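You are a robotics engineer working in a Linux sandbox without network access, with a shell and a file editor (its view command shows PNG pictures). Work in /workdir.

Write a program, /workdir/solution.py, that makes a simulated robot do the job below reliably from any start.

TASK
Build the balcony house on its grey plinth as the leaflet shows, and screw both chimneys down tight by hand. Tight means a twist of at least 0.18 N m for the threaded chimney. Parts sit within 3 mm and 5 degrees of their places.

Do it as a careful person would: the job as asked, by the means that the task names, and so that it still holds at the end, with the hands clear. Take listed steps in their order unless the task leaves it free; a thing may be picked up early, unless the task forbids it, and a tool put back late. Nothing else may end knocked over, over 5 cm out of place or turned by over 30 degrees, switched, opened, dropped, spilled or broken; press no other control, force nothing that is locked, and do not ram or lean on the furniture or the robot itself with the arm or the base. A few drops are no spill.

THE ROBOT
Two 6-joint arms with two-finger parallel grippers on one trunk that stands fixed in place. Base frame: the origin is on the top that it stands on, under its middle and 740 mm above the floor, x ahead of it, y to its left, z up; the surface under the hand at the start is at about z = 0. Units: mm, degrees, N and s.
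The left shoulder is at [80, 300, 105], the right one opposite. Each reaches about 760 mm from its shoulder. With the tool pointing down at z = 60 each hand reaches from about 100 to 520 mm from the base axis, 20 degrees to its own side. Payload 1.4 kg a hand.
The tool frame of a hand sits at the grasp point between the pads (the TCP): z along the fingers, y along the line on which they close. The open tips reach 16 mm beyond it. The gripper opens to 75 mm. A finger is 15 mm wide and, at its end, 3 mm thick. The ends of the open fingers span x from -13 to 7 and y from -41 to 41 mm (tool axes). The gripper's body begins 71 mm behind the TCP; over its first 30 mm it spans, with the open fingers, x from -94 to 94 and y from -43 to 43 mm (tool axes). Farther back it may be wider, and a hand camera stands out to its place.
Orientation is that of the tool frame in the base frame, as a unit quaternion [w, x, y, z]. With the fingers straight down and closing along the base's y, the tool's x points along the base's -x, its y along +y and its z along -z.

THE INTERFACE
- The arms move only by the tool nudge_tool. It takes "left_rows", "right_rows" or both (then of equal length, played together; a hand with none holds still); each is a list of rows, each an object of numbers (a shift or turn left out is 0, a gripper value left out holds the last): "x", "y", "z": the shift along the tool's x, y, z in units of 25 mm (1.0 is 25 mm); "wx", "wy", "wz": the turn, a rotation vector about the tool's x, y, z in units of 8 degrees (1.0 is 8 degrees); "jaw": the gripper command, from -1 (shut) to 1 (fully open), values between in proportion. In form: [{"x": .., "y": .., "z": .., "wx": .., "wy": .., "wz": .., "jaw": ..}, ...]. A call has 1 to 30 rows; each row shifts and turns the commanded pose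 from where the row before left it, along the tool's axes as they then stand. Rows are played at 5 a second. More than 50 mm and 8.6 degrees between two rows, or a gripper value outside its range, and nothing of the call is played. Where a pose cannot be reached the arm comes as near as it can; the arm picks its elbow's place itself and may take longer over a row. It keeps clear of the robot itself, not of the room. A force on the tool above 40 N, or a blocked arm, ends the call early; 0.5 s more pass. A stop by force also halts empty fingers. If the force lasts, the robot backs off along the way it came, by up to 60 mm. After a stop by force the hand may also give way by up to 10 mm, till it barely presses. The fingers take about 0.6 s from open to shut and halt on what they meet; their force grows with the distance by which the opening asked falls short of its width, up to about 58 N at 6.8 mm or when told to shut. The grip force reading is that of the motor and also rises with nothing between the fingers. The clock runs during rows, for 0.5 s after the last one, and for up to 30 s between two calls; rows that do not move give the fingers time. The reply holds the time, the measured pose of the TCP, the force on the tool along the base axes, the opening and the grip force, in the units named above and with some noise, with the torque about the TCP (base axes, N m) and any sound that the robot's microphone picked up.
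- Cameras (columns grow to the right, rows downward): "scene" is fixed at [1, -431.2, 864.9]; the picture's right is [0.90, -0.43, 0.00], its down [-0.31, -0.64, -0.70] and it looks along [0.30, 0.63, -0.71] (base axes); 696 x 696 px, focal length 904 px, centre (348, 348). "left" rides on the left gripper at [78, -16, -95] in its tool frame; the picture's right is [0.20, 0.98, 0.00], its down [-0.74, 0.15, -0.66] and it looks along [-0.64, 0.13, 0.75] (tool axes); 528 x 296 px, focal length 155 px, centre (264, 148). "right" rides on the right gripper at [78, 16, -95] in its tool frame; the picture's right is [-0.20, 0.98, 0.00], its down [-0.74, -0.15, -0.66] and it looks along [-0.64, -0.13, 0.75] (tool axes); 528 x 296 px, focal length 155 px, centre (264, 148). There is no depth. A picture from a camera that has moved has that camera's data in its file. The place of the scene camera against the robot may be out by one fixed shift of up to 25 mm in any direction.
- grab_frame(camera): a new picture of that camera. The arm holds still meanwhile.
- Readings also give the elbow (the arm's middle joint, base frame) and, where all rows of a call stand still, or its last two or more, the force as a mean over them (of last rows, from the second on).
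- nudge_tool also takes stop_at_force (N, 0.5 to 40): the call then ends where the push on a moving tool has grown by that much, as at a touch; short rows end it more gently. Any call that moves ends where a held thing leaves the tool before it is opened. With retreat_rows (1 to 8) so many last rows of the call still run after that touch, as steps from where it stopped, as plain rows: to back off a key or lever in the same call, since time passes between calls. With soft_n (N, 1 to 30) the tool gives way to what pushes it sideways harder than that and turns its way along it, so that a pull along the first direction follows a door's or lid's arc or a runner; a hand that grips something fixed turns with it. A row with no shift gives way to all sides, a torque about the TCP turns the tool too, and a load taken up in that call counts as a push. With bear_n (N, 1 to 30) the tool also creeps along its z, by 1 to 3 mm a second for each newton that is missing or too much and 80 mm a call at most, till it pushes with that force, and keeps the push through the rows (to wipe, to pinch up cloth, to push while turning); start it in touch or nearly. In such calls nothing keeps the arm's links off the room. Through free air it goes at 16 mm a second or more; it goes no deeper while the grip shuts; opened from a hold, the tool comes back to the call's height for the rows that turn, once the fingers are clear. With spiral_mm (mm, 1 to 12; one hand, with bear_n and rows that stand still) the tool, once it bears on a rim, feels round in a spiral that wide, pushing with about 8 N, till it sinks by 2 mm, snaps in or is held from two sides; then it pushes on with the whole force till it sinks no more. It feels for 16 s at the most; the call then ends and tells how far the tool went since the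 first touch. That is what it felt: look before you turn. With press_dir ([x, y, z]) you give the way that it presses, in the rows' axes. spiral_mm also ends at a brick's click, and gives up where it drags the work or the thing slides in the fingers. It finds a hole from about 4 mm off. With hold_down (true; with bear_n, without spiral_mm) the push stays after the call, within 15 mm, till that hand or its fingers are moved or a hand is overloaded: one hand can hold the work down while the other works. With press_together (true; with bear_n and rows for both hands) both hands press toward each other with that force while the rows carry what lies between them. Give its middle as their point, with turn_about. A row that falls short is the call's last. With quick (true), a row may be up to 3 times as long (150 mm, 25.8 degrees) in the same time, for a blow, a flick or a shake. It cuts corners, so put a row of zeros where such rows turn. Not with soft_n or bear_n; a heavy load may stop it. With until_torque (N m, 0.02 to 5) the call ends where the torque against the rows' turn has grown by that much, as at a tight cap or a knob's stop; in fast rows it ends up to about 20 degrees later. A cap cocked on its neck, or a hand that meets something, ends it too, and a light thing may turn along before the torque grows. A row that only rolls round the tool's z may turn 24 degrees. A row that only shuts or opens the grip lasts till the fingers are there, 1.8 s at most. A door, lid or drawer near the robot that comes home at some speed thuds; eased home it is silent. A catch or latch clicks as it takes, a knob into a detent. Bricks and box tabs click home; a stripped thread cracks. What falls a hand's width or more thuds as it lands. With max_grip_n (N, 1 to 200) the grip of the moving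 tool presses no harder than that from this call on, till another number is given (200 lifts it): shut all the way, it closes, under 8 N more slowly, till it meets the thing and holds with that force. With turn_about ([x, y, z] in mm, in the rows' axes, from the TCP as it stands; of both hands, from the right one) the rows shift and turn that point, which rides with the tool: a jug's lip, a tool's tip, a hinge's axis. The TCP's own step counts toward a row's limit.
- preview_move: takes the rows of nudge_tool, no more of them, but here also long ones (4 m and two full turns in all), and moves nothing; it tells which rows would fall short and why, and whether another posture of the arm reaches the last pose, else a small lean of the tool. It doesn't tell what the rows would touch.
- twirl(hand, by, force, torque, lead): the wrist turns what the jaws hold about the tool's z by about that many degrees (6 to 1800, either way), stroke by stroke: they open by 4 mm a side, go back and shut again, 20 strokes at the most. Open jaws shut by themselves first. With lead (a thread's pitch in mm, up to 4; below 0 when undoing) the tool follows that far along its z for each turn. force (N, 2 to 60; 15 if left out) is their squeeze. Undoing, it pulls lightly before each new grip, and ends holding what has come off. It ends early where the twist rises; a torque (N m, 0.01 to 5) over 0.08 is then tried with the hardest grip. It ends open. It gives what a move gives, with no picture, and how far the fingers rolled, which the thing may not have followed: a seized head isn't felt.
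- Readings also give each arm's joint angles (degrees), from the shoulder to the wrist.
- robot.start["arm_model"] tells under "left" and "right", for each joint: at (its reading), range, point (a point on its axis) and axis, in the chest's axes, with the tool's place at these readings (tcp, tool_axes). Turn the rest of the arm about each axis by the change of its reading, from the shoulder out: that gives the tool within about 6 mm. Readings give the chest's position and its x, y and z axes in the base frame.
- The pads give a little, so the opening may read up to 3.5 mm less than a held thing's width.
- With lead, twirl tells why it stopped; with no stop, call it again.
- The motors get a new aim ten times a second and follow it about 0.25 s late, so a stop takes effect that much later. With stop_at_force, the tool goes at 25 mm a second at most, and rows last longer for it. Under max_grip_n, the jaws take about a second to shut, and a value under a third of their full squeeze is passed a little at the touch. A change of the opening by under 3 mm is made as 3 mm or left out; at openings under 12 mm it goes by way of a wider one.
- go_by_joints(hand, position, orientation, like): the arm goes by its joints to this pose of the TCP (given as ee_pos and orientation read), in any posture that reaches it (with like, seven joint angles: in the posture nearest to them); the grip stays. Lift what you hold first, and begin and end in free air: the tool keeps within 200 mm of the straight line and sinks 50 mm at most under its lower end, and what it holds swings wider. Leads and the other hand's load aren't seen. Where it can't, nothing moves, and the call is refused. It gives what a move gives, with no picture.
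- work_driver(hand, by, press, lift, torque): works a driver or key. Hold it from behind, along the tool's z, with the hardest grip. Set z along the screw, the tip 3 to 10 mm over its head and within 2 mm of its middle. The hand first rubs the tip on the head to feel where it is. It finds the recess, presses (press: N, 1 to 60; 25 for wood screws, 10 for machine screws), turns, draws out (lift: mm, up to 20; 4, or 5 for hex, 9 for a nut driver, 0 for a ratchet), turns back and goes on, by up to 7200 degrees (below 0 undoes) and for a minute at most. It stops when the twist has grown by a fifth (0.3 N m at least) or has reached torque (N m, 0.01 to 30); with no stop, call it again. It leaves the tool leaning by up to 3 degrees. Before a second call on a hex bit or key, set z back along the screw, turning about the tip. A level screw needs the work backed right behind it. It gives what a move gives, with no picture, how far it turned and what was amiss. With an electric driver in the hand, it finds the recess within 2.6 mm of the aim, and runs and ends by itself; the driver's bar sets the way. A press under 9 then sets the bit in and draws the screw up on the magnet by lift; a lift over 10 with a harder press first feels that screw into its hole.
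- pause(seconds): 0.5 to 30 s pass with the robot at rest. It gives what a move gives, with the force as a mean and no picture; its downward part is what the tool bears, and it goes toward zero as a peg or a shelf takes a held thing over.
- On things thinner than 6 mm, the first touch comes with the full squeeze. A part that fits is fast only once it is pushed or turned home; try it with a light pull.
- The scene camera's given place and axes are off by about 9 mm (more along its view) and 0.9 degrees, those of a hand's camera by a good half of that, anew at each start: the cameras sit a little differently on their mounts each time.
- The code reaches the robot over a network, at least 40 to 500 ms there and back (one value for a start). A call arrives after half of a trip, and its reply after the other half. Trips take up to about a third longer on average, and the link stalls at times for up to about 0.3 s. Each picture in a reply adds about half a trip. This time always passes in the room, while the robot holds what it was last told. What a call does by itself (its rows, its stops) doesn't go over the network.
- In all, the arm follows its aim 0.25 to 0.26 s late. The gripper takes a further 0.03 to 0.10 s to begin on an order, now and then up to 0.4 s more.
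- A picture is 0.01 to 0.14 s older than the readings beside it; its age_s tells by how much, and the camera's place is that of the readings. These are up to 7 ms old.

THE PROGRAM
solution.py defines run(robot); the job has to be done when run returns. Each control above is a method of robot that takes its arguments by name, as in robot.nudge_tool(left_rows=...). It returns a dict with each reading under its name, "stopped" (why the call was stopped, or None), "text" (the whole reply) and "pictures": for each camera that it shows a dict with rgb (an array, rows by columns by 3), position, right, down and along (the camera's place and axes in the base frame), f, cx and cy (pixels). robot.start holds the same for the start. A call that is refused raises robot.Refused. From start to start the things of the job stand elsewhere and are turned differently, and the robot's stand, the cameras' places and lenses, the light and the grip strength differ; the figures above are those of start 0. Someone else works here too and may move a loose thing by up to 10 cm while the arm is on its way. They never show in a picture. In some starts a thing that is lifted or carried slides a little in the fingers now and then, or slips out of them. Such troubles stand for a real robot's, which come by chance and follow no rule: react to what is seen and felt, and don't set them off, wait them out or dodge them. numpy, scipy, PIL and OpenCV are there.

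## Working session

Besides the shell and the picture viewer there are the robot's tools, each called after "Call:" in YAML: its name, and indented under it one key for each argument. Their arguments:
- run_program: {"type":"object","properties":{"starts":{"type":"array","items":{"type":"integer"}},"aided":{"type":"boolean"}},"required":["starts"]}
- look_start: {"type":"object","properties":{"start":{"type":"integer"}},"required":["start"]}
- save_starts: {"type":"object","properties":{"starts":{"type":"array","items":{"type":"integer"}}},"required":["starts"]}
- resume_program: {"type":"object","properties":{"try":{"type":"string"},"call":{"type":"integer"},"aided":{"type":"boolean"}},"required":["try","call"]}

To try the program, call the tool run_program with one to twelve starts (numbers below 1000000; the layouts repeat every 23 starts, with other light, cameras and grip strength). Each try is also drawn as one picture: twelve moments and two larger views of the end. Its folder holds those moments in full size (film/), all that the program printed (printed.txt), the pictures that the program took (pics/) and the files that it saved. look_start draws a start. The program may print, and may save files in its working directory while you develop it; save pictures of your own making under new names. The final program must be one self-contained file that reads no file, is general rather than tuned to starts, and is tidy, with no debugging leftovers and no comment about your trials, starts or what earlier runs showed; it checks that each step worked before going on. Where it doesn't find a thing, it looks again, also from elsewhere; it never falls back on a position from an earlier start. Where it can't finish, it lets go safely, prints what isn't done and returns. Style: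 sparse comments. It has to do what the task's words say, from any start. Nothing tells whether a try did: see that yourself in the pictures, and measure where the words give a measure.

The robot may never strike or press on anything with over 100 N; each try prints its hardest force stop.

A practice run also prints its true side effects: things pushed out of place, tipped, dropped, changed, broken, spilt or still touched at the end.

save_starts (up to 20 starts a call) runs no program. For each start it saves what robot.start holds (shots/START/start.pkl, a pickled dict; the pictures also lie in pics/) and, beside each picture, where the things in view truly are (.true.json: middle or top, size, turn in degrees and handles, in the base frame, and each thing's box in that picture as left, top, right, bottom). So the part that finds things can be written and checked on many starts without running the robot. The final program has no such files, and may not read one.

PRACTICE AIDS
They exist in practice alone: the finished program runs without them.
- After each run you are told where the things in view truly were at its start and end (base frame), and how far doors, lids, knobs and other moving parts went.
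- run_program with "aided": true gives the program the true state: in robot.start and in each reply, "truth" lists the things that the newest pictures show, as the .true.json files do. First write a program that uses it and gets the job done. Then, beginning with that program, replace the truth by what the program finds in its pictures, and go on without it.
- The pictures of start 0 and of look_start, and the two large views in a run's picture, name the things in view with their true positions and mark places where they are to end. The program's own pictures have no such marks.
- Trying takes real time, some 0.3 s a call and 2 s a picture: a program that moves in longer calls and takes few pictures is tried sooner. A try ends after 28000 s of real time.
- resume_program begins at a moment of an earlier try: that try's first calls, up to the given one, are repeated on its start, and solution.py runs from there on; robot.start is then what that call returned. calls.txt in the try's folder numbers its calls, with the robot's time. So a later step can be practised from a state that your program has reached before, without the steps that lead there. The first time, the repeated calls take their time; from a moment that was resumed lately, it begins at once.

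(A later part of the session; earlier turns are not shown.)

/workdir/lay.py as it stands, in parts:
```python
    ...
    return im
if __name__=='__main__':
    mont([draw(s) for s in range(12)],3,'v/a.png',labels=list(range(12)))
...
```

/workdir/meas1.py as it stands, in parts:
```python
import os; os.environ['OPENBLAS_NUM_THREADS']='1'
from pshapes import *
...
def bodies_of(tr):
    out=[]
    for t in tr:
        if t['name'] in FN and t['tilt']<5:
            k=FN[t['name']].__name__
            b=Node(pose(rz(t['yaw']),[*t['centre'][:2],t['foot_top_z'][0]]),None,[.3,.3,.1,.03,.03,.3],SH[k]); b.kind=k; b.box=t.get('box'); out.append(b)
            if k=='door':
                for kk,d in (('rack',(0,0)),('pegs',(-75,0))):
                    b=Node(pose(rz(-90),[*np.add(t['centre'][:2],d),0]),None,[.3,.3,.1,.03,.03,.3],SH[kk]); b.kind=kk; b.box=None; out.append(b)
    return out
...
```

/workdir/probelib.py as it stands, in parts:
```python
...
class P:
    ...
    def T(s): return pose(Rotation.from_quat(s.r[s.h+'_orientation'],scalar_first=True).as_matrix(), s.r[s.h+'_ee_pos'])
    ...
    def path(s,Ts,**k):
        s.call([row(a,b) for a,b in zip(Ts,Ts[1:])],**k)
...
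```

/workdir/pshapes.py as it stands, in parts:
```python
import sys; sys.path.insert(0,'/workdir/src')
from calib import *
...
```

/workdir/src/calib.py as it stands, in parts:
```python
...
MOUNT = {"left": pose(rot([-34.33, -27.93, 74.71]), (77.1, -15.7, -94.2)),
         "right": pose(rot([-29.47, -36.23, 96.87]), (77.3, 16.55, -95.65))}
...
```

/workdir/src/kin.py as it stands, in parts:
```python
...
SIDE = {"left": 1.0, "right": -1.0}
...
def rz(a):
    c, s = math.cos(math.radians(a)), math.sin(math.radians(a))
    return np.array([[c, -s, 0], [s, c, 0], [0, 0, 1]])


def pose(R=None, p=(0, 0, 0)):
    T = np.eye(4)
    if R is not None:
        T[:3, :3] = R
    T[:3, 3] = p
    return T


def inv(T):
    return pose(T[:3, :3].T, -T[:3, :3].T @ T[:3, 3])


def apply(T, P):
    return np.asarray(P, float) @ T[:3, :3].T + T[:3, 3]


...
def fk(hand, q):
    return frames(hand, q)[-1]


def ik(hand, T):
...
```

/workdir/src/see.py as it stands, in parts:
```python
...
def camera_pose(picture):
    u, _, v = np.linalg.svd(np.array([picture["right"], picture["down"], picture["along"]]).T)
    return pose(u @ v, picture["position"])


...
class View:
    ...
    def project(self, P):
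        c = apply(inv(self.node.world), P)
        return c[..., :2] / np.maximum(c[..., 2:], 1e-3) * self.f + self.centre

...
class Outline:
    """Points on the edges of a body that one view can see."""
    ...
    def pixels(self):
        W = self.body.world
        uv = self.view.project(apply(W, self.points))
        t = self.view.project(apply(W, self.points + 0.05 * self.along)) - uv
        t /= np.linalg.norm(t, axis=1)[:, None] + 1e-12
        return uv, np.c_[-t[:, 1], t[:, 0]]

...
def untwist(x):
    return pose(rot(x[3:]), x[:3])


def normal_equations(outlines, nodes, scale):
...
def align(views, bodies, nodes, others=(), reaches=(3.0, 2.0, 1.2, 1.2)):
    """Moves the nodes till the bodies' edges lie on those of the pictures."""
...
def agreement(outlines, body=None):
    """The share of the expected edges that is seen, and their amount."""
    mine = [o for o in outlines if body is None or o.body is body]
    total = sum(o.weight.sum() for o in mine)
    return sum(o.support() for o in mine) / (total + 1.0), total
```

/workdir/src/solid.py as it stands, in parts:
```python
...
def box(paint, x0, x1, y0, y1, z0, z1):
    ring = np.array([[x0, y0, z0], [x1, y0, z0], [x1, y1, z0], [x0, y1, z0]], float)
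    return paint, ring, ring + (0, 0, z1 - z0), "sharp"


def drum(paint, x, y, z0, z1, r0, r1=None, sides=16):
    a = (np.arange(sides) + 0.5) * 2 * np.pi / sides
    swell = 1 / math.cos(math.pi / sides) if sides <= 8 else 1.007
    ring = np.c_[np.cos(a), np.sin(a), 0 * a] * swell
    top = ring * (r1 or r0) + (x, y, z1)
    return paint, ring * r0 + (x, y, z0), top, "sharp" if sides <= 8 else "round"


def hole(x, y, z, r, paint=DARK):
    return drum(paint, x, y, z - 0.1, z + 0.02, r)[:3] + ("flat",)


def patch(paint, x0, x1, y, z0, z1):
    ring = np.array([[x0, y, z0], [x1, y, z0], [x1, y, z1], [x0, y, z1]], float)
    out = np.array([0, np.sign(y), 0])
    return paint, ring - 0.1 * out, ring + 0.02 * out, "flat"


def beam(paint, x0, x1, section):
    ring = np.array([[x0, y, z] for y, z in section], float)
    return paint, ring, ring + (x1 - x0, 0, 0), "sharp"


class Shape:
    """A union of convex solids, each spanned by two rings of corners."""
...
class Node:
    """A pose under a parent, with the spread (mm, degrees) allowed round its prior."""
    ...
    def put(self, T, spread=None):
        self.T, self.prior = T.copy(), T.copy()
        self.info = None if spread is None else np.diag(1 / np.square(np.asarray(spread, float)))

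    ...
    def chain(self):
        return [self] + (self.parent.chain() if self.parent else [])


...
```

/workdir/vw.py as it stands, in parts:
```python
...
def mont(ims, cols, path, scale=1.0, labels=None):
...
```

Call:
run_program:
  starts: [16]
  aided: true

```text
start 16: the program ran to its end; ended at 101 s after 110 calls; force stops 0; side effects: none; picture: runs/007_start16/film.png
truly, at the start (base frame, mm): house plinth middle [423.0, -189.0, 106.0], turned 11.0 degrees; ground storey middle [250.0, 163.0, 35.0], turned 5.0 degrees; balcony floor middle [195.0, 9.0, 9.0], turned -62.0 degrees; upper storey middle [581.0, 168.0, 36.0], turned -96.0 degrees; tiled roof middle [256.0, 286.0, 18.0], turned 6.0 degrees; house door middle [430.0, -405.0, 38.0], turned -90.0 degrees; balcony shutter middle [430.0, -347.0, 38.0], turned -90.0 degrees; balcony shutter middle [430.0, -463.0, 38.0], turned -90.0 degrees; baluster middle [504.0, -323.0, 20.0], turned 152.0 degrees; baluster middle [310.0, -303.0, 20.0], turned 42.0 degrees; baluster middle [278.0, -139.0, 20.0], turned 172.0 degrees; baluster middle [496.0, -470.0, 20.0], turned 22.0 degrees; handrail middle [233.0, -208.0, 6.0], turned 171.0 degrees; threaded chimney middle [163.0, -286.0, 15.0], turned 88.0 degrees; lacquer tin middle [490.0, 345.0, 31.0], turned -90.0 degrees; lacquer tin middle [590.0, 330.0, 31.0], turned -90.0 degrees
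truly, at the end (base frame, mm): house plinth middle [450.0, -98.0, 106.0], turned -17.0 degrees; ground storey middle [250.0, 163.0, 35.0], turned 5.0 degrees; balcony floor middle [195.0, 9.0, 9.0], turned -62.0 degrees; upper storey middle [581.0, 168.0, 36.0], turned -96.0 degrees; tiled roof middle [256.0, 286.0, 18.0], turned 6.0 degrees; house door middle [430.0, -405.0, 38.0], turned -90.0 degrees; balcony shutter middle [430.0, -347.0, 38.0], turned -90.0 degrees; balcony shutter middle [430.0, -463.0, 38.0], turned -90.0 degrees; baluster middle [504.0, -323.0, 20.0], turned 152.0 degrees; baluster middle [310.0, -303.0, 20.0], turned 42.0 degrees; baluster middle [278.0, -139.0, 20.0], turned 172.0 degrees; baluster middle [496.0, -470.0, 20.0], turned 22.0 degrees; handrail middle [233.0, -208.0, 6.0], turned 171.0 degrees; threaded chimney middle [206.0, -141.0, 15.0], turned -26.0 degrees; threaded chimney middle [163.0, -286.0, 15.0], turned 88.0 degrees; lacquer tin middle [490.0, 345.0, 31.0], turned -90.0 degrees
3]
 [ 0.   0.7  0.7  1.6  1.6  1.6  3.1  4.   4.   4.6  5.2  5.2  6.2  6.2]
 [ 0.   0.3  0.3  0.1  0.1  0.1  0.2  0.3  0.3  0.2  0.2  0.2  0.3  0.3]
 [ 0.1  0.   0.   0.   0.   0.   0.   0.   0.   0.   0.1  0.1 -0.  -0. ]
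 [ 0.   0.   0.   0.   0.   0.   0.   0.   0.   0.   0.   0.   0.   0. ]
 [ 0.   0.   0.   0.   0.   0.   0.   0.   0.   0.   0.2  0.2  0.1  0.1]]
y [0, -0.5, 0]
[[ 0.   0.   0.   0.   0.3  0.3  0.3  0.   0.   0.   0.   0.   0.   0.   0.   0. ]
 [ 0.   0.  -0.4 -0.4 -0.8 -1.1 -1.1 -1.5 -1.9 -1.9 -1.9 -3.3 -4.2 -4.2 -5.  -5. ]
 [ 0.   0.   0.1  0.  -0.1 -0.1 -0.1  0.2  0.2  0.2  0.2  0.3  0.   0.   0.3  0.3]
 [ 0.1  0.   0.1  0.1  0.   0.   0.   0.1  0.1  0.1  0.1  0.1  0.1  0.1  0.1  0.1]
 [ 0.   0.   0.   0.  -0.  -0.  -0.  -0.  -0.  -0.  -0.  -0.  -0.  -0.  -0.  -0. ]
 [ 0.   0.   0.   0.  -0.1 -0.1 -0.1 -0.2 -0.2 -0.2 -0.2 -0.5 -0.5 -0.5 -0.5 -0.5]]
down [0, 0, -20]
[[  -0.3   -0.4   -0.2   -0.2    0.     0.2]
 [  -1.2   -1.3   -1.3   -1.6   -1.6   -0.8]
 [ -20.5  -40.5  -60.4  -79.8  -99.4 -116.6]
 [   0.     0.     0.     0.     0.    -0. ]
 [   0.4    0.4    0.4    0.4    0.    -0.5]
 [  -0.    -0.    -0.1   -0.     0.     0. ]]
up [0, 0, 20]
[[-0.6  0.8  0.1 -0.4]
 [-1.1 -0.8 -0.9 -0.8]
 [10.  29.9 49.9 71.7]
 [ 0.1  0.1  0.   0. ]
 [ 0.7  0.9  0.9  0.5]
 [-0.1 -0.1 -0.  -0. ]]
[ 351.9 -270.7   22.2] [0.0, -3.0, 1.7] None
[ 356.8 -252.1   24.1] [-2.9, -3.8, 2.6] None
[ 358.6 -225.9   24.5] [-0.7, -3.2, 1.1] None
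[ 362.8 -204.5   23.2] [-2.0, -2.1, 0.2] None
[ 366.6 -185.3   22.6] [-1.5, -2.8, 2.0] None
[ 371.4 -166.6   23.2] [-3.9, -3.7, 1.7] None
[ 375.4 -146.5   23.2] [-1.6, -2.6, -0.1] None
clock: 101.3
left_ee_pos: [401.4, 299.0, 201.7]
left_orientation: [0.418, 0.003, 0.908, -0.002]
left_force: [-0.2, -0.2, 0.3]
left_mean force: [-0.33, -0.13, -0.77]
left_wrist_torque: [-0.01, -0.01, -0.05]
left_gripper_width: 75.1
left_grip_force: 0.1
left_joint angles: [0.0, -18.1, 0.0, 113.8, 35.0, 89.6, -0.2]
left_elbow: [-2.1, 300.1, 355.8]
right_ee_pos: [352.3, -168.0, 60.3]
right_orientation: [0.315, -0.329, 0.882, 0.122]
right_force: [0.2, -0.1, -0.5]
right_mean force: [0.67, 0.65, 0.32]
right_wrist_torque: [-0.01, -0.01, -0.02]
right_gripper_width: 0.0
right_grip_force: 41.3
right_joint angles: [19.3, -10.4, 0.0, 134.9, 18.1, 76.0, -16.9]
right_elbow: [33.9, -309.0, 365.0]
right joints allow a turn about the tool's z of: [140.0, -100.0]
chest position: [-0.2, 0.1, 105.2]
chest axes: [[1.0, 0.0, 0.0], [0.0, 1.0, 0.0], [0.0, 0.0, 1.0]]
```

```bash
cd /workdir; head -36 runs/007_start16/printed.txt
```

```text
still [0, 0, 0]
[[-0.4 -0.4 -0.4 -0.4 -0.4 -0.4 -0.4 -0.4]
 [-0.1 -0.1 -0.1 -0.1 -0.1 -0.1 -0.1 -0.1]
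 [-0.9 -0.9 -0.9 -0.9 -0.9 -0.9 -0.9 -0.9]
 [ 0.   0.   0.   0.   0.   0.   0.   0. ]
 [ 0.1  0.1  0.1  0.1  0.1  0.1  0.1  0.1]
 [-0.  -0.  -0.  -0.  -0.  -0.  -0.  -0. ]]
down [0, 0, -3]
[[ -0.1  -0.7  -0.6  -1.   -0.1  -0.6  -0.8  -0.7  -1.   -0.5   0.   -0.2  -0.1  -0.4]
 [  0.1   0.4   0.2   0.5   0.7   0.8   1.4   1.5   1.6   1.6   1.5   1.5   2.    1.9]
 [ -3.3  -6.8 -10.4 -12.6 -16.1 -19.4 -22.2 -24.7 -28.4 -30.7 -33.1 -37.  -39.4 -42.6]
 [  0.    0.    0.    0.    0.    0.1   0.1   0.1   0.1   0.1   0.1   0.1   0.1   0.1]
 [  0.    0.1   0.1   0.1   0.    0.    0.    0.    0.1   0.   -0.1   0.    0.    0. ]
 [  0.   -0.   -0.   -0.    0.    0.2   0.2   0.2   0.2   0.2   0.2   0.2   0.2   0.2]]
x [0.5, 0, 0]
[[ 0.   0.3  0.3  0.3  0.7  0.9  0.8  0.9  1.2  1.2  1.2  2.6  2.6  2.6]
 [ 0.  -0.1 -0.1 -0.1  0.1 -0.1 -0.1  0.2  0.1  0.1  0.1  0.3  0.3  0.3]
 [ 0.   0.1  0.1  0.1  0.6  0.6  0.6  0.6  0.7  0.6  0.5 -0.9 -0.9 -0.9]
 [ 0.1  0.1  0.1  0.1  0.1  0.1  0.1  0.1  0.1  0.1  0.1  0.1  0.1  0.1]
 [-0.  -0.  -0.  -0.  -0.2 -0.2 -0.2 -0.2 -0.3 -0.3 -0.3 -0.  -0.  -0. ]
 [ 0.   0.   0.   0.   0.   0.   0.   0.   0.   0.   0.   0.   0.   0. ]]
x [-0.5, 0, 0]
[[ 0.   0.  -0.1  0.  -0.1 -0.1 -0.1 -0.1 -0.3 -0.3 -0.3 -0.9 -2.  -2.  -2.  -2.7]
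 [ 0.   0.  -0.2 -0.2 -0.1 -0.1  0.  -0.2  0.   0.   0.   0.  -0.1  0.   0.  -0.1]
 [ 0.   0.   0.1  0.1  0.1  0.1  0.2  0.2  0.5  0.5  0.5  1.4  1.2  1.1  1.1  1. ]
 [ 0.  -0.1  0.   0.   0.   0.  -0.1  0.  -0.1  0.   0.  -0.1  0.   0.   0.  -0.1]
 [ 0.   0.   0.   0.   0.   0.   0.   0.  -0.2 -0.2 -0.2 -0.3 -0.3 -0.3 -0.3 -0.4]
 [ 0.  -0.   0.   0.   0.   0.  -0.   0.  -0.   0.   0.  -0.   0.   0.   0.  -0. ]]
y [0, 0.5, 0]
[[ 0.  -0.2 -0.2  0.   0.   0.  -0.2  0.   0.  -0.2 -0.1 -0.1 -0.3 -0.3]
 [ 0.   0.7  0.7  1.6  1.6  1.6  3.1  4.   4.   4.6  5.2  5.2  6.2  6.2]
 [ 0.   0.3  0.3  0.1  0.1  0.1  0.2  0.3  0.3  0.2  0.2  0.2  0.3  0.3]
 [ 0.1  0.   0.   0.   0.   0.   0.   0.   0.   0.   0.1  0.1 -0.  -0. ]
 [ 0.   0.   0.   0.   0.   0.   0.   0.   0.   0.   0.   0.   0.   0. ]
 [ 0.   0.   0.   0.   0.   0.   0.   0.   0.   0.   0.2  0.2  0.1  0.1]]
y [0, -0.5, 0]
```

```bash
cd /workdir; python - <<'E'
import pickle,sys; sys.path.insert(0,'src')
from calib import *
from vw import *
S=pickle.load(open('runs/005_start2/shots_left.pkl','rb'))
ims=[]
for s in S:
    if s['tag']=='grip':
        v=View(s['pic'],Node(camera_pose(s['pic']))); c=v.project(apply(s['T'],[-15,0,-70])).astype(int)
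        im=cv2.getRectSubPix(v.rgb,(380,380),(float(c[0]),float(c[1])))
        ims.append(cv2.resize((255*(im/255)**0.5).astype(np.uint8),(620,620),interpolation=cv2.INTER_CUBIC))
for t in ('half','shut'):
    s=[s for s in S if s['tag']==t][0]
    ims.append(cv2.resize((255*(s['pic']['rgb'][110:296,170:356]/255)**0.5).astype(np.uint8),(620,620),interpolation=cv2.INTER_CUBIC))
mont(ims,3,'v/a.png')
E
```

```text
(no output)
```

View /workdir/v/a.png

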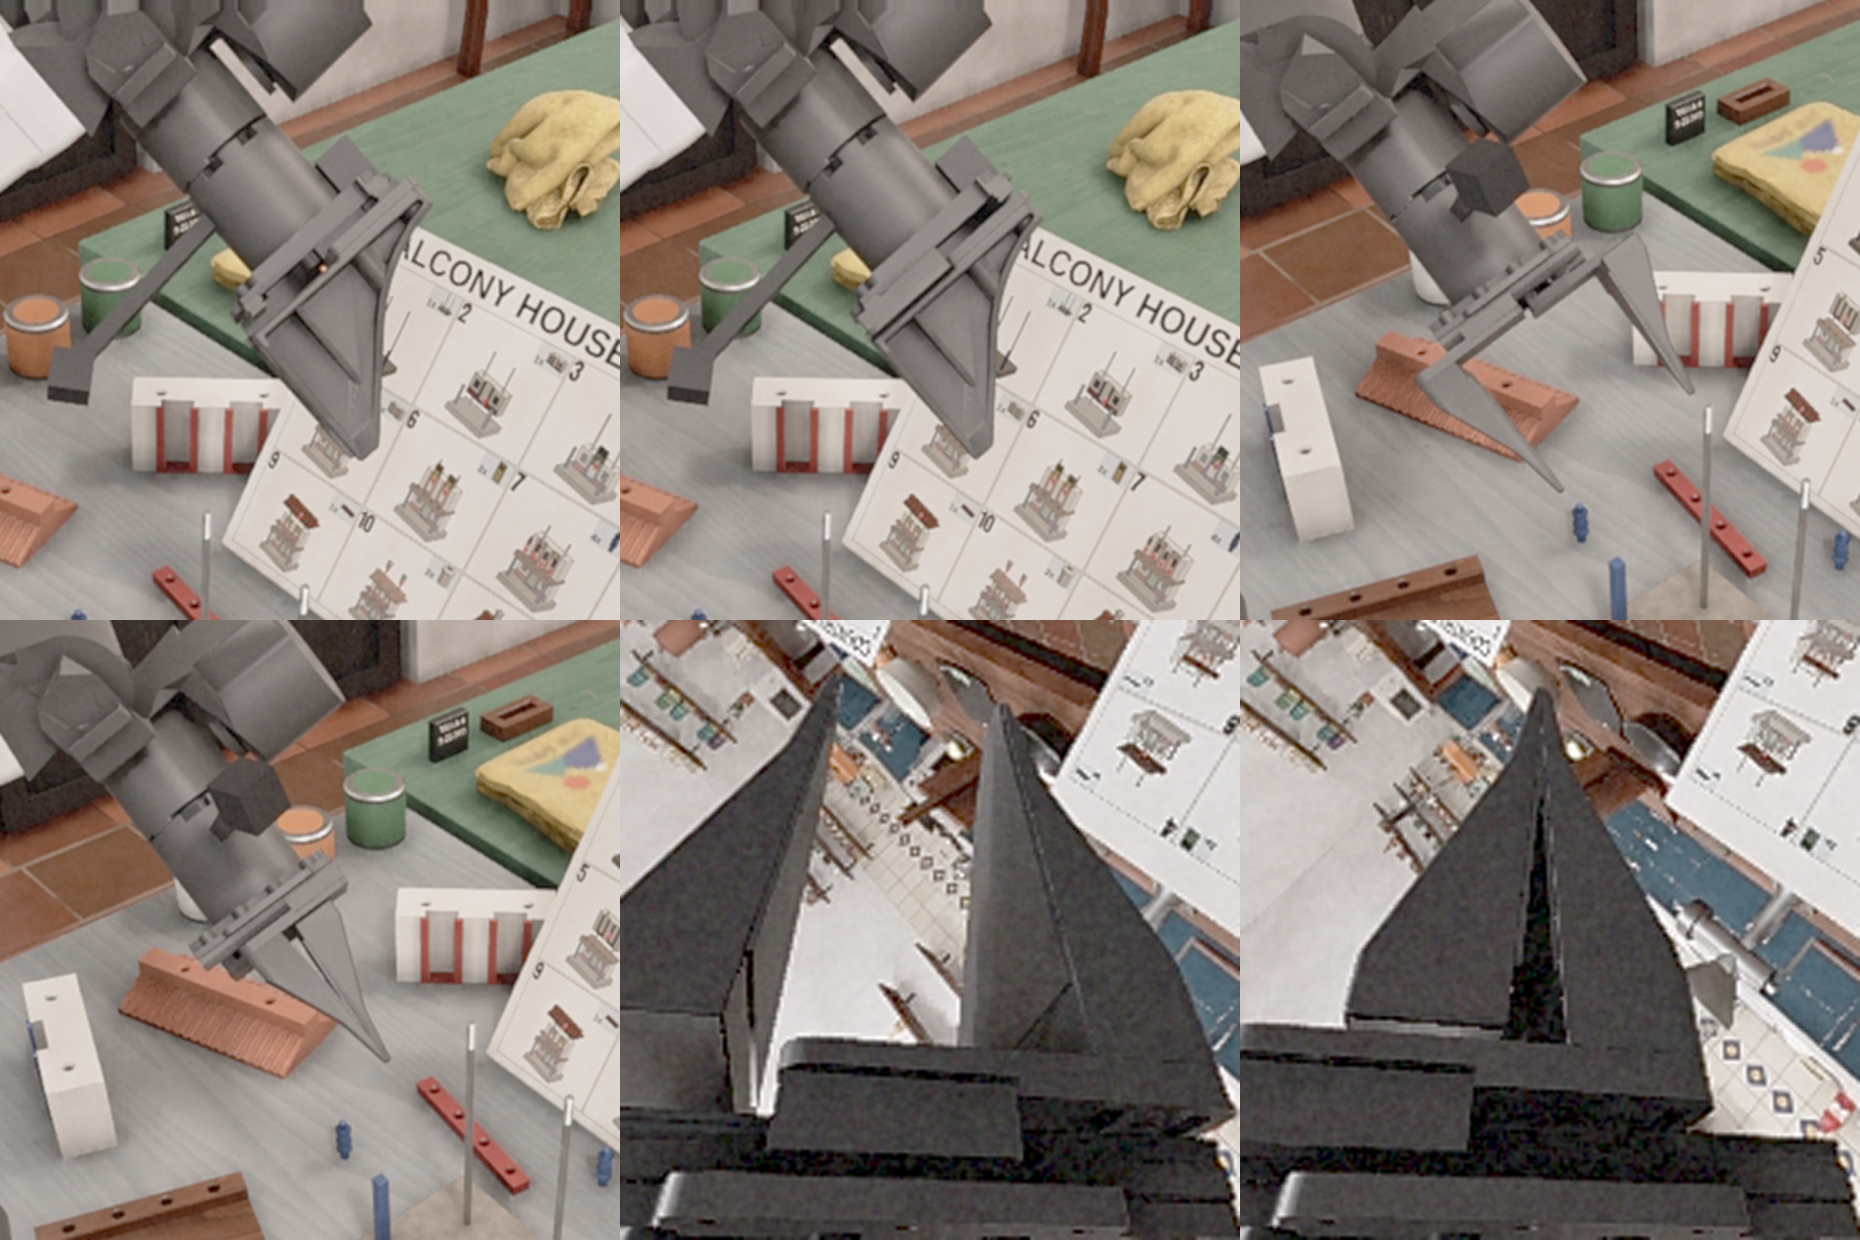

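```bash
cd /workdir; cat > src/parts.py <<'E'
from solid import *

BOTH = (-1, 1)
PEG_X = (-54, -18, 18, 54)


def storey(height, slots, half, frame, paint):
    solids = [box(WHITE, -70, 70, -10.5, 23.3, 0, height)]
    walls = [-70] + [x + k * half for x in slots for k in BOTH] + [70]
    solids += [box(WHITE, a, b, -20, -10.5, 0, height) for a, b in zip(walls[::2], walls[1::2])]
    for x in slots:
        solids.append(box(paint, x - half, x + half, -20, -10.5, 0, 4.7))
        solids += [box(paint, x + k * frame, x + k * (frame + 8), -23.3, -20, 0, height - 0.8)
                   for k in BOTH]
    return solids + [hole(45 * k, 0.3, height, 4.2) for k in BOTH]


def panel(paint, half, pane, sill):
    return [box(paint, -half, half, -4, 4, 0, 62.8)] + [
        patch(DARK, 1.3 * k, pane * k, -4, sill, 57) for k in BOTH]


SOLIDS = {
    "plinth": [box(STONE, -84.7, 84.7, -59.7, 59.7, 0, 19.7)]
    + [drum(STEEL, 45 * k, 28, 19.7, 212, 2.9) for k in BOTH]
    + [box(BLUE, 68 * k - 4.2, 68 * k + 4.2, -36.2, -27.8, 19.7, 90) for k in BOTH],
    "ground storey": storey(70, [0], 18.5, 15, BLUE)
    + [patch(RED, 23 * k, 70 * k, -20, 0, 20) for k in BOTH]
    + [patch(BLUE, 34.3 * k, 55.7 * k, -20, 30, 55) for k in BOTH],
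    "door": panel(GREEN, 18, 11.8, 40.2),
    "floor": [box(BROWN, -78, 78, -27.5, 47.5, 0, 6.8), box(BROWN, -78, 78, -47.5, -27.5, 0, 17.8)]
    + [hole(45 * k, 22.5, 6.8, 4.6) for k in BOTH] + [hole(x, -37.5, 17.8, 4.8) for x in PEG_X],
    "upper storey": storey(72, [-30, 30], 14.5, 11, RED),
    "shutter": panel(YELLOW, 14, 8.9, 43),
    "baluster": [drum(BLUE, 0, 0, *d, sides=12) for d in (
        (0, 10, 3.8), (10, 13.5, 6.3), (13.5, 19, 4.4, 6.2), (19, 29.3, 6.2, 4.4),
        (29.3, 32, 6.3), (32, 39.4, 2.9))],
    "handrail": [box(RED, -70, 70, -8, 8, 0, 10.8)] + [hole(x, 0, 10.8, 4) for x in PEG_X],
    "roof": [beam(CLAY, -88, 88, [(-46, 0), (46, 0), (46, 5), (11, 21.5), (-11, 21.5), (-46, 5)]),
             box(CLAY, -88, 88, -11, 11, 20, 36)] + [hole(45 * k, 0, 36, 4) for k in BOTH],
    "chimney": [drum(WHITE, 0, 0, *d, sides=8) for d in (
        (0, 24, 10.1), (24, 26.8, 12.1), (26.8, 30, 12.1, 5.8))] + [hole(0, 0, 30, 5.4)],
    "door rack": [box(WOOD, -85, 85, -15, 15, 0, 17.8)],
    "peg rack": [box(WOOD, -85, 85, -14, 14, 0, 15)]
    + [hole(x, 0, 15, 5) for x in (-63, -21, 21, 63)],
    "leaflet": [beam(PAPER, -210, 210, [(-96.5, 0), (-94, 0), (39, 264), (37, 265)]),
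                box(PAPER, -210, 210, -90, 96.5, 0, 1.5)],
}
SHAPES = {name: Shape(solids) for name, solids in SOLIDS.items()}

# Sections of a finger from its tip back: z, least x, thickness.
FINGER = np.array([(15.5, -4, 2.6), (-3, -20, 6.5), (-48, -65, 21), (-60, -100, 22)])


def hand_shape(width, rim=1.0):
    solids = [box(ROBOT, -102, 8 + rim, -max(43, width / 2 + 23), max(43, width / 2 + 23), -92, -59)]
    for k in BOTH:
        rings = [np.array([(x - rim, -rim, z), (8 + rim, -rim, z), (8 + rim, t + rim, z),
                           (x - rim, t + rim, z)]) + (0, width / 2, rim) for z, x, t in FINGER]
        solids += [(ROBOT, a * (1, k, 1), b * (1, k, 1), "sharp") for a, b in zip(rings, rings[1:])]
    return Shape(solids)
E
cat > data6.py <<'E'
import os; os.environ['OPENBLAS_NUM_THREADS']='1'
import sys,pickle,json,time; sys.path.insert(0,'/workdir/src')
from calib import *
from parts import *
from vw import *
from scipy.optimize import least_squares
np.set_printoptions(precision=2,suppress=True,linewidth=200)
NAME={'house plinth':'plinth','ground storey':'ground storey','upper storey':'upper storey','balcony floor':'floor','tiled roof':'roof','handrail':'handrail','baluster':'baluster','threaded chimney':'chimney','house door':'door','balcony shutter':'shutter','leaflet':'leaflet'}
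def load(st,run='006'):
    S=[s for h in SIDE for s in pickle.load(open(f'runs/{run}_start{st}/shots_{h}.pkl','rb'))]
    B={}; V=[]
    for s in S:
        v=View(s['pic'],Node(camera_pose(s['pic']))); v.cam=s['cam']; v.boxes=[]; v.T=s['T']; v.pic=s['pic']
        for t in s['truth']:
            if t['name'] in NAME and t['tilt']<5:
                key=(NAME[t['name']],tuple(t['centre']))
                if key not in B:
                    B[key]=Node(pose(rz(t['yaw']),[*t['centre'][:2],t['foot_top_z'][0]]),None,[.3,.3,.2,.05,.05,.3],SHAPES[key[0]]); B[key].kind=key[0]
                if 'box' in t: v.boxes.append((B[key],t['box']))
        V.append(v)
    return V,list(B.values())
def boxres(v):
    r=[]
    for b,q in v.boxes:
        if min(q[:2])>0 and q[2]<v.size[0] and q[3]<v.size[1] and b.kind!='leaflet':
            uv=v.project(apply(b.world,b.shape.corners)); r+=list((np.r_[uv.min(0),uv.max(0)]-q).clip(-60,60))
    return r
def rough(V):
    for cam in ('scene','left','right'):
        W=[v for v in V if v.cam==cam]
        for v in W: v.given=v.node.T
        if cam!='scene':
            ql=None
            for v in W:
                v.q=ik(cam,v.T); v.sw=0 if ql is None else np.sign(v.q[0]-ql[0]); v.dirs=np.zeros(6) if ql is None else np.sign(v.q-ql); ql=v.q
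        def res(e):
            r=[]
            for v in W:
                v.node.T=v.given@untwist(e[12:]) if cam=='scene' else untwist(e[12:])@fk(cam,v.q+e[:6])@MOUNT[cam]@untwist(e[6:12]); r+=boxres(v)
            return np.r_[r,e/([3]*6+[4]*3+[.6]*3+[10]*3+[1]*3)]
        e=least_squares(res,np.zeros(18),loss='soft_l1',max_nfev=12).x
        for v in W:
            v.node.put(v.node.T,[15,15,15,3,3,3])
            if cam!='scene': v.robot_bodies=[Node(inv(MOUNT[cam]@untwist(e[6:12])),v.node,None,hand_shape(75,4))]
if __name__=='__main__':
  for st in (0,1,4,5,14,16):
    t=time.time(); V,B=load(st); rough(V); P=[b for b in B if b.kind!='leaflet']
    for v in V: align([v],P,[v.node],B,(3,2,1.5))
    O=align(V,P,[v.node for v in V]+P,B,(1.5,1.2))
    out=[]
    for v in V:
        mine=[o for o in O if o.view is v]; H,g=normal_equations(mine,[v.node],0.7)
        out.append(dict(cam=v.cam,C=v.node.T,H=H,q=getattr(v,'q',None),dirs=getattr(v,'dirs',None),ag=agreement(mine),given=v.given))
    print(st,round(time.time()-t),np.array([o['ag'][0] for o in out]))
    pickle.dump((out,[(b.kind,b.T) for b in B]),open(f'runs/006_start{st}/fit.pkl','wb'))
E
python data6.py
```

```text
0 7 [0.2  0.19 0.32 0.35 0.3  0.45 0.25 0.83 0.23 0.4  0.32 0.29 0.27 0.26 0.23 0.49 0.39 0.73 0.3  0.28 0.54 0.74 0.69 0.51 0.25 0.17 0.24 0.2  0.29 0.2 ]
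1 8 [0.13 0.13 0.32 0.24 0.25 0.25 0.31 0.35 0.21 0.36 0.28 0.31 0.18 0.45 0.28 0.36 0.38 0.64 0.41 0.52 0.31 0.33 0.36 0.31 0.42 0.51 0.31 0.29 0.35 0.29]
4 7 [0.33 0.31 0.84 0.7  0.68 0.61 0.51 0.83 0.64 0.81 0.52 0.19 0.25 0.34 0.33 0.22 0.89 0.88 0.56 0.81 0.45 0.39 0.86 0.86 0.93 0.86 0.28 0.18 0.31 0.15]
5 7 [0.3  0.3  0.87 0.87 0.46 0.38 0.88 0.9  0.87 0.9  0.84 0.81 0.84 0.81 0.89 0.84 0.83 0.59 0.42 0.32 0.3  0.24 0.35 0.17 0.31 0.28 0.29 0.26 0.24 0.35]
14 7 [0.17 0.18 0.37 0.77 0.83 0.66 0.87 0.84 0.89 0.81 0.68 0.52 0.77 0.25 0.26 0.28 0.23 0.34 0.2  0.31 0.23 0.34 0.18 0.23 0.28 0.32 0.26 0.26 0.23 0.31]
16 7 [0.16 0.11 0.33 0.32 0.33 0.25 0.28 0.41 0.35 0.38 0.17 0.2  0.2  0.18 0.29 0.34 0.15 0.18 0.28 0.37 0.23 0.38 0.28 0.25 0.28 0.34 0.57 0.81 0.8  0.79]
```

```bash
cd /workdir; python - <<'E'
import re
s=open('data6.py').read()
s=s.replace("e=least_squares(res,np.zeros(18),loss='soft_l1',max_nfev=12).x","e=least_squares(res,np.zeros(18),method='lm',max_nfev=100).x; e=least_squares(res,e,loss='soft_l1',max_nfev=15).x; print(cam,e,np.median(abs(res(e))))")
open('data6.py','w').write(s)
E
python data6.py
```

```text
scene [0. 0. 0. 0. 0. 0. 0. 0. 0. 0. 0. 0. 0. 0. 0. 0. 0. 0.] 0.0
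left [0. 0. 0. 0. 0. 0. 0. 0. 0. 0. 0. 0. 0. 0. 0. 0. 0. 0.] 0.0
right [0. 0. 0. 0. 0. 0. 0. 0. 0. 0. 0. 0. 0. 0. 0. 0. 0. 0.] 0.0
0 8 [0.2  0.19 0.32 0.35 0.3  0.45 0.25 0.83 0.23 0.4  0.32 0.29 0.27 0.26 0.23 0.49 0.39 0.73 0.3  0.28 0.54 0.74 0.69 0.51 0.25 0.17 0.24 0.2  0.29 0.2 ]
scene [0. 0. 0. 0. 0. 0. 0. 0. 0. 0. 0. 0. 0. 0. 0. 0. 0. 0.] 0.0
left [0. 0. 0. 0. 0. 0. 0. 0. 0. 0. 0. 0. 0. 0. 0. 0. 0. 0.] 0.0
right [0. 0. 0. 0. 0. 0. 0. 0. 0. 0. 0. 0. 0. 0. 0. 0. 0. 0.] 0.0
1 8 [0.13 0.13 0.32 0.24 0.25 0.25 0.3  0.35 0.22 0.36 0.27 0.31 0.18 0.45 0.28 0.36 0.38 0.64 0.4  0.52 0.31 0.33 0.36 0.31 0.42 0.51 0.31 0.29 0.35 0.28]
scene [0. 0. 0. 0. 0. 0. 0. 0. 0. 0. 0. 0. 0. 0. 0. 0. 0. 0.] 0.0
left [0. 0. 0. 0. 0. 0. 0. 0. 0. 0. 0. 0. 0. 0. 0. 0. 0. 0.] 0.0
right [0. 0. 0. 0. 0. 0. 0. 0. 0. 0. 0. 0. 0. 0. 0. 0. 0. 0.] 0.0
4 7 [0.33 0.31 0.84 0.7  0.68 0.61 0.51 0.83 0.64 0.81 0.52 0.19 0.25 0.34 0.33 0.22 0.89 0.88 0.56 0.81 0.45 0.39 0.86 0.86 0.93 0.86 0.28 0.18 0.31 0.15]
scene [0. 0. 0. 0. 0. 0. 0. 0. 0. 0. 0. 0. 0. 0. 0. 0. 0. 0.] 0.0
left [0. 0. 0. 0. 0. 0. 0. 0. 0. 0. 0. 0. 0. 0. 0. 0. 0. 0.] 0.0
right [0. 0. 0. 0. 0. 0. 0. 0. 0. 0. 0. 0. 0. 0. 0. 0. 0. 0.] 0.0
5 7 [0.3  0.3  0.87 0.87 0.46 0.38 0.88 0.9  0.87 0.9  0.84 0.81 0.84 0.81 0.89 0.84 0.83 0.59 0.42 0.32 0.3  0.25 0.35 0.17 0.31 0.28 0.28 0.27 0.24 0.35]
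scene [0. 0. 0. 0. 0. 0. 0. 0. 0. 0. 0. 0. 0. 0. 0. 0. 0. 0.] 0.0
left [0. 0. 0. 0. 0. 0. 0. 0. 0. 0. 0. 0. 0. 0. 0. 0. 0. 0.] 0.0
right [0. 0. 0. 0. 0. 0. 0. 0. 0. 0. 0. 0. 0. 0. 0. 0. 0. 0.] 0.0
14 7 [0.17 0.18 0.37 0.77 0.83 0.66 0.87 0.84 0.89 0.81 0.68 0.52 0.77 0.25 0.26 0.28 0.23 0.34 0.2  0.31 0.23 0.34 0.18 0.23 0.28 0.32 0.26 0.26 0.23 0.31]
scene [0. 0. 0. 0. 0. 0. 0. 0. 0. 0. 0. 0. 0. 0. 0. 0. 0. 0.] 0.0
left [0. 0. 0. 0. 0. 0. 0. 0. 0. 0. 0. 0. 0. 0. 0. 0. 0. 0.] 0.0
right [0. 0. 0. 0. 0. 0. 0. 0. 0. 0. 0. 0. 0. 0. 0. 0. 0. 0.] 0.0
16 8 [0.16 0.11 0.33 0.32 0.32 0.25 0.28 0.41 0.35 0.38 0.17 0.2  0.2  0.18 0.29 0.34 0.15 0.18 0.28 0.37 0.23 0.38 0.28 0.25 0.28 0.34 0.57 0.81 0.8  0.79]
```

```bash
cd /workdir; cat > t_search.py <<'E'
from data6 import *
def grain(view):
    if not hasattr(view,'_g'):
        gx,gy=(cv2.Sobel(view.image,-1,*d,scale=1/8) for d in ((1,0),(0,1)))
        xx,yy,xy=(gx*gx).sum(2),(gy*gy).sum(2),(gx*gy).sum(2)
        k=1/(xx+yy+(0.06*(view.image[...,0]+30))**2)
        view._g=np.dstack([(xx-yy)*k,2*xy*k])
    return view._g
rng=np.random.default_rng(0)
def search(view,bodies,node,spread,others=(),count=2500,blurs=(3.5,2.5,1.6,1.0),keep=25):
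    O=[Outline(view,b,list(bodies)+list(others),gap=5) for b in bodies]
    P=np.concatenate([apply(o.body.world,o.points) for o in O]); n=np.concatenate([o.pixels()[1] for o in O]); w=np.concatenate([o.weight for o in O])
    if len(P)<5: return 0
    pick=np.argsort(-w*rng.uniform(0.2,1,len(w)))[:250]; P,n,w=P[pick],n[pick],w[pick]
    want=(np.c_[n[:,0]**2-n[:,1]**2,2*n[:,0]*n[:,1]]*w[:,None]/w.sum()).astype(np.float32)
    W=node.world; local=np.c_[apply(inv(W),P),np.ones(len(P))].T.astype(np.float32); K=np.array([[view.f,0,view.centre[0]-.5,0],[0,view.f,view.centre[1]-.5,0],[0,0,1,0]])@inv(view.node.world)@W
    x=np.zeros((1,6)); spread=np.array(spread,float)
    for blur in blurs:
        x=np.r_[x,x[np.arange(count)%len(x)]+rng.normal(size=(count,6))*spread]
        D=np.tile(np.eye(4),(len(x),1,1)); D[:,:3,:3]=Rotation.from_rotvec(x[:,3:],degrees=True).as_matrix(); D[:,:3,3]=x[:,:3]
        c=((K@D).astype(np.float32).reshape(-1,4)@local).reshape(len(x),3,-1)
        E=cv2.remap(cv2.GaussianBlur(grain(view),(0,0),blur),c[:,0]/c[:,2],c[:,1]/c[:,2],cv2.INTER_LINEAR)
        s=E.reshape(len(x),-1)@want.ravel(); top=np.argsort(-s)[:keep]; x=x[top]; spread=spread*(0.3 if count>700 else 0.5); count=700; keep=max(4,keep//2)
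    node.T=node.T@(inv(D[top[0]]) if node in view.node.chain() else D[top[0]])
    return s[top[0]]
if __name__=='__main__':
  for st in (0,1,4,5,14,16):
    t=time.time(); V,B=load(st); P=[b for b in B if b.kind!='leaflet']; ql={}; sc=[]
    for v in V:
        v.given=v.node.T; v.node.put(v.node.T,[25,25,25,4,4,4])
        if v.cam!='scene':
            v.q=ik(v.cam,v.T); v.dirs=np.sign(v.q-ql.get(v.cam,v.q)); ql[v.cam]=v.q
            v.robot_bodies=[Node(inv(MOUNT[v.cam]),v.node,None,hand_shape(75,4))]
        sc.append(search(v,P,v.node,[8,8,11,.6,.6,.6] if v.cam=='scene' else [9,9,9,2.5,2.5,2.5],B))
        align([v],P,[v.node],B,(3,2,1.5))
    O=align(V,P,[v.node for v in V]+P,B,(1.5,1.2))
    out=[]
    for v in V:
        mine=[o for o in O if o.view is v]; H,g=normal_equations(mine,[v.node],0.7)
        out.append(dict(cam=v.cam,C=v.node.T,H=H,q=getattr(v,'q',None),dirs=getattr(v,'dirs',None),ag=agreement(mine),given=v.given))
    print(st,round(time.time()-t),np.array([o['ag'][0] for o in out])); print('    ',np.array(sc))
    pickle.dump((out,[(b.kind,b.T) for b in B]),open(f'runs/006_start{st}/fit.pkl','wb'))
E
python t_search.py
```

```text
0 6 [0.81 0.8  0.77 0.8  0.82 0.81 0.77 0.85 0.8  0.79 0.84 0.78 0.87 0.85 0.8  0.94 0.71 0.74 0.75 0.76 0.74 0.76 0.72 0.75 0.67 0.68 0.63 0.74 0.68 0.63]
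     [0.58 0.56 0.52 0.54 0.58 0.41 0.58 0.64 0.55 0.57 0.63 0.54 0.65 0.61 0.5  0.65 0.46 0.49 0.5  0.51 0.5  0.48 0.5  0.5  0.43 0.39 0.37 0.46 0.42 0.42]
1 7 [0.59 0.64 0.79 0.78 0.8  0.82 0.78 0.77 0.78 0.79 0.79 0.86 0.78 0.88 0.79 0.84 0.91 0.86 0.89 0.83 0.9  0.9  0.92 0.87 0.89 0.9  0.79 0.82 0.86 0.77]
     [0.4  0.43 0.54 0.55 0.61 0.6  0.54 0.52 0.51 0.59 0.57 0.56 0.51 0.45 0.56 0.57 0.63 0.57 0.59 0.52 0.62 0.63 0.72 0.6  0.6  0.65 0.47 0.5  0.45 0.41]
4 6 [0.73 0.57 0.85 0.81 0.81 0.8  0.78 0.84 0.81 0.81 0.82 0.83 0.76 0.86 0.84 0.83 0.89 0.88 0.86 0.82 0.89 0.87 0.86 0.86 0.93 0.89 0.86 0.77 0.79 0.66]
     [0.52 0.41 0.61 0.54 0.53 0.51 0.53 0.58 0.51 0.57 0.59 0.6  0.53 0.58 0.6  0.55 0.57 0.62 0.56 0.53 0.61 0.59 0.57 0.55 0.67 0.46 0.54 0.41 0.43 0.42]
5 6 [0.79 0.77 0.88 0.87 0.9  0.85 0.89 0.9  0.88 0.91 0.85 0.8  0.84 0.84 0.89 0.84 0.83 0.79 0.8  0.81 0.8  0.8  0.82 0.72 0.69 0.78 0.83 0.76 0.7  0.7 ]
     [0.54 0.52 0.6  0.59 0.65 0.51 0.67 0.67 0.6  0.69 0.47 0.47 0.58 0.57 0.63 0.56 0.54 0.51 0.52 0.54 0.57 0.53 0.49 0.39 0.41 0.45 0.47 0.42 0.37 0.33]
14 6 [0.77 0.77 0.81 0.78 0.83 0.79 0.88 0.85 0.89 0.81 0.76 0.8  0.77 0.88 0.84 0.85 0.73 0.77 0.75 0.79 0.77 0.73 0.77 0.79 0.69 0.68 0.55 0.71 0.72 0.68]
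     [0.53 0.54 0.51 0.46 0.48 0.47 0.69 0.65 0.67 0.47 0.43 0.41 0.47 0.63 0.55 0.53 0.45 0.48 0.48 0.53 0.5  0.48 0.49 0.55 0.41 0.43 0.37 0.45 0.39 0.38]
16 7 [0.63 0.43 0.82 0.83 0.8  0.84 0.86 0.83 0.82 0.77 0.82 0.82 0.83 0.82 0.82 0.86 0.86 0.85 0.85 0.88 0.86 0.85 0.83 0.89 0.88 0.79 0.78 0.81 0.86 0.8 ]
     [0.46 0.28 0.56 0.6  0.59 0.6  0.61 0.55 0.51 0.47 0.52 0.53 0.53 0.57 0.52 0.65 0.61 0.64 0.62 0.53 0.52 0.56 0.59 0.62 0.58 0.55 0.5  0.56 0.61 0.55]
```

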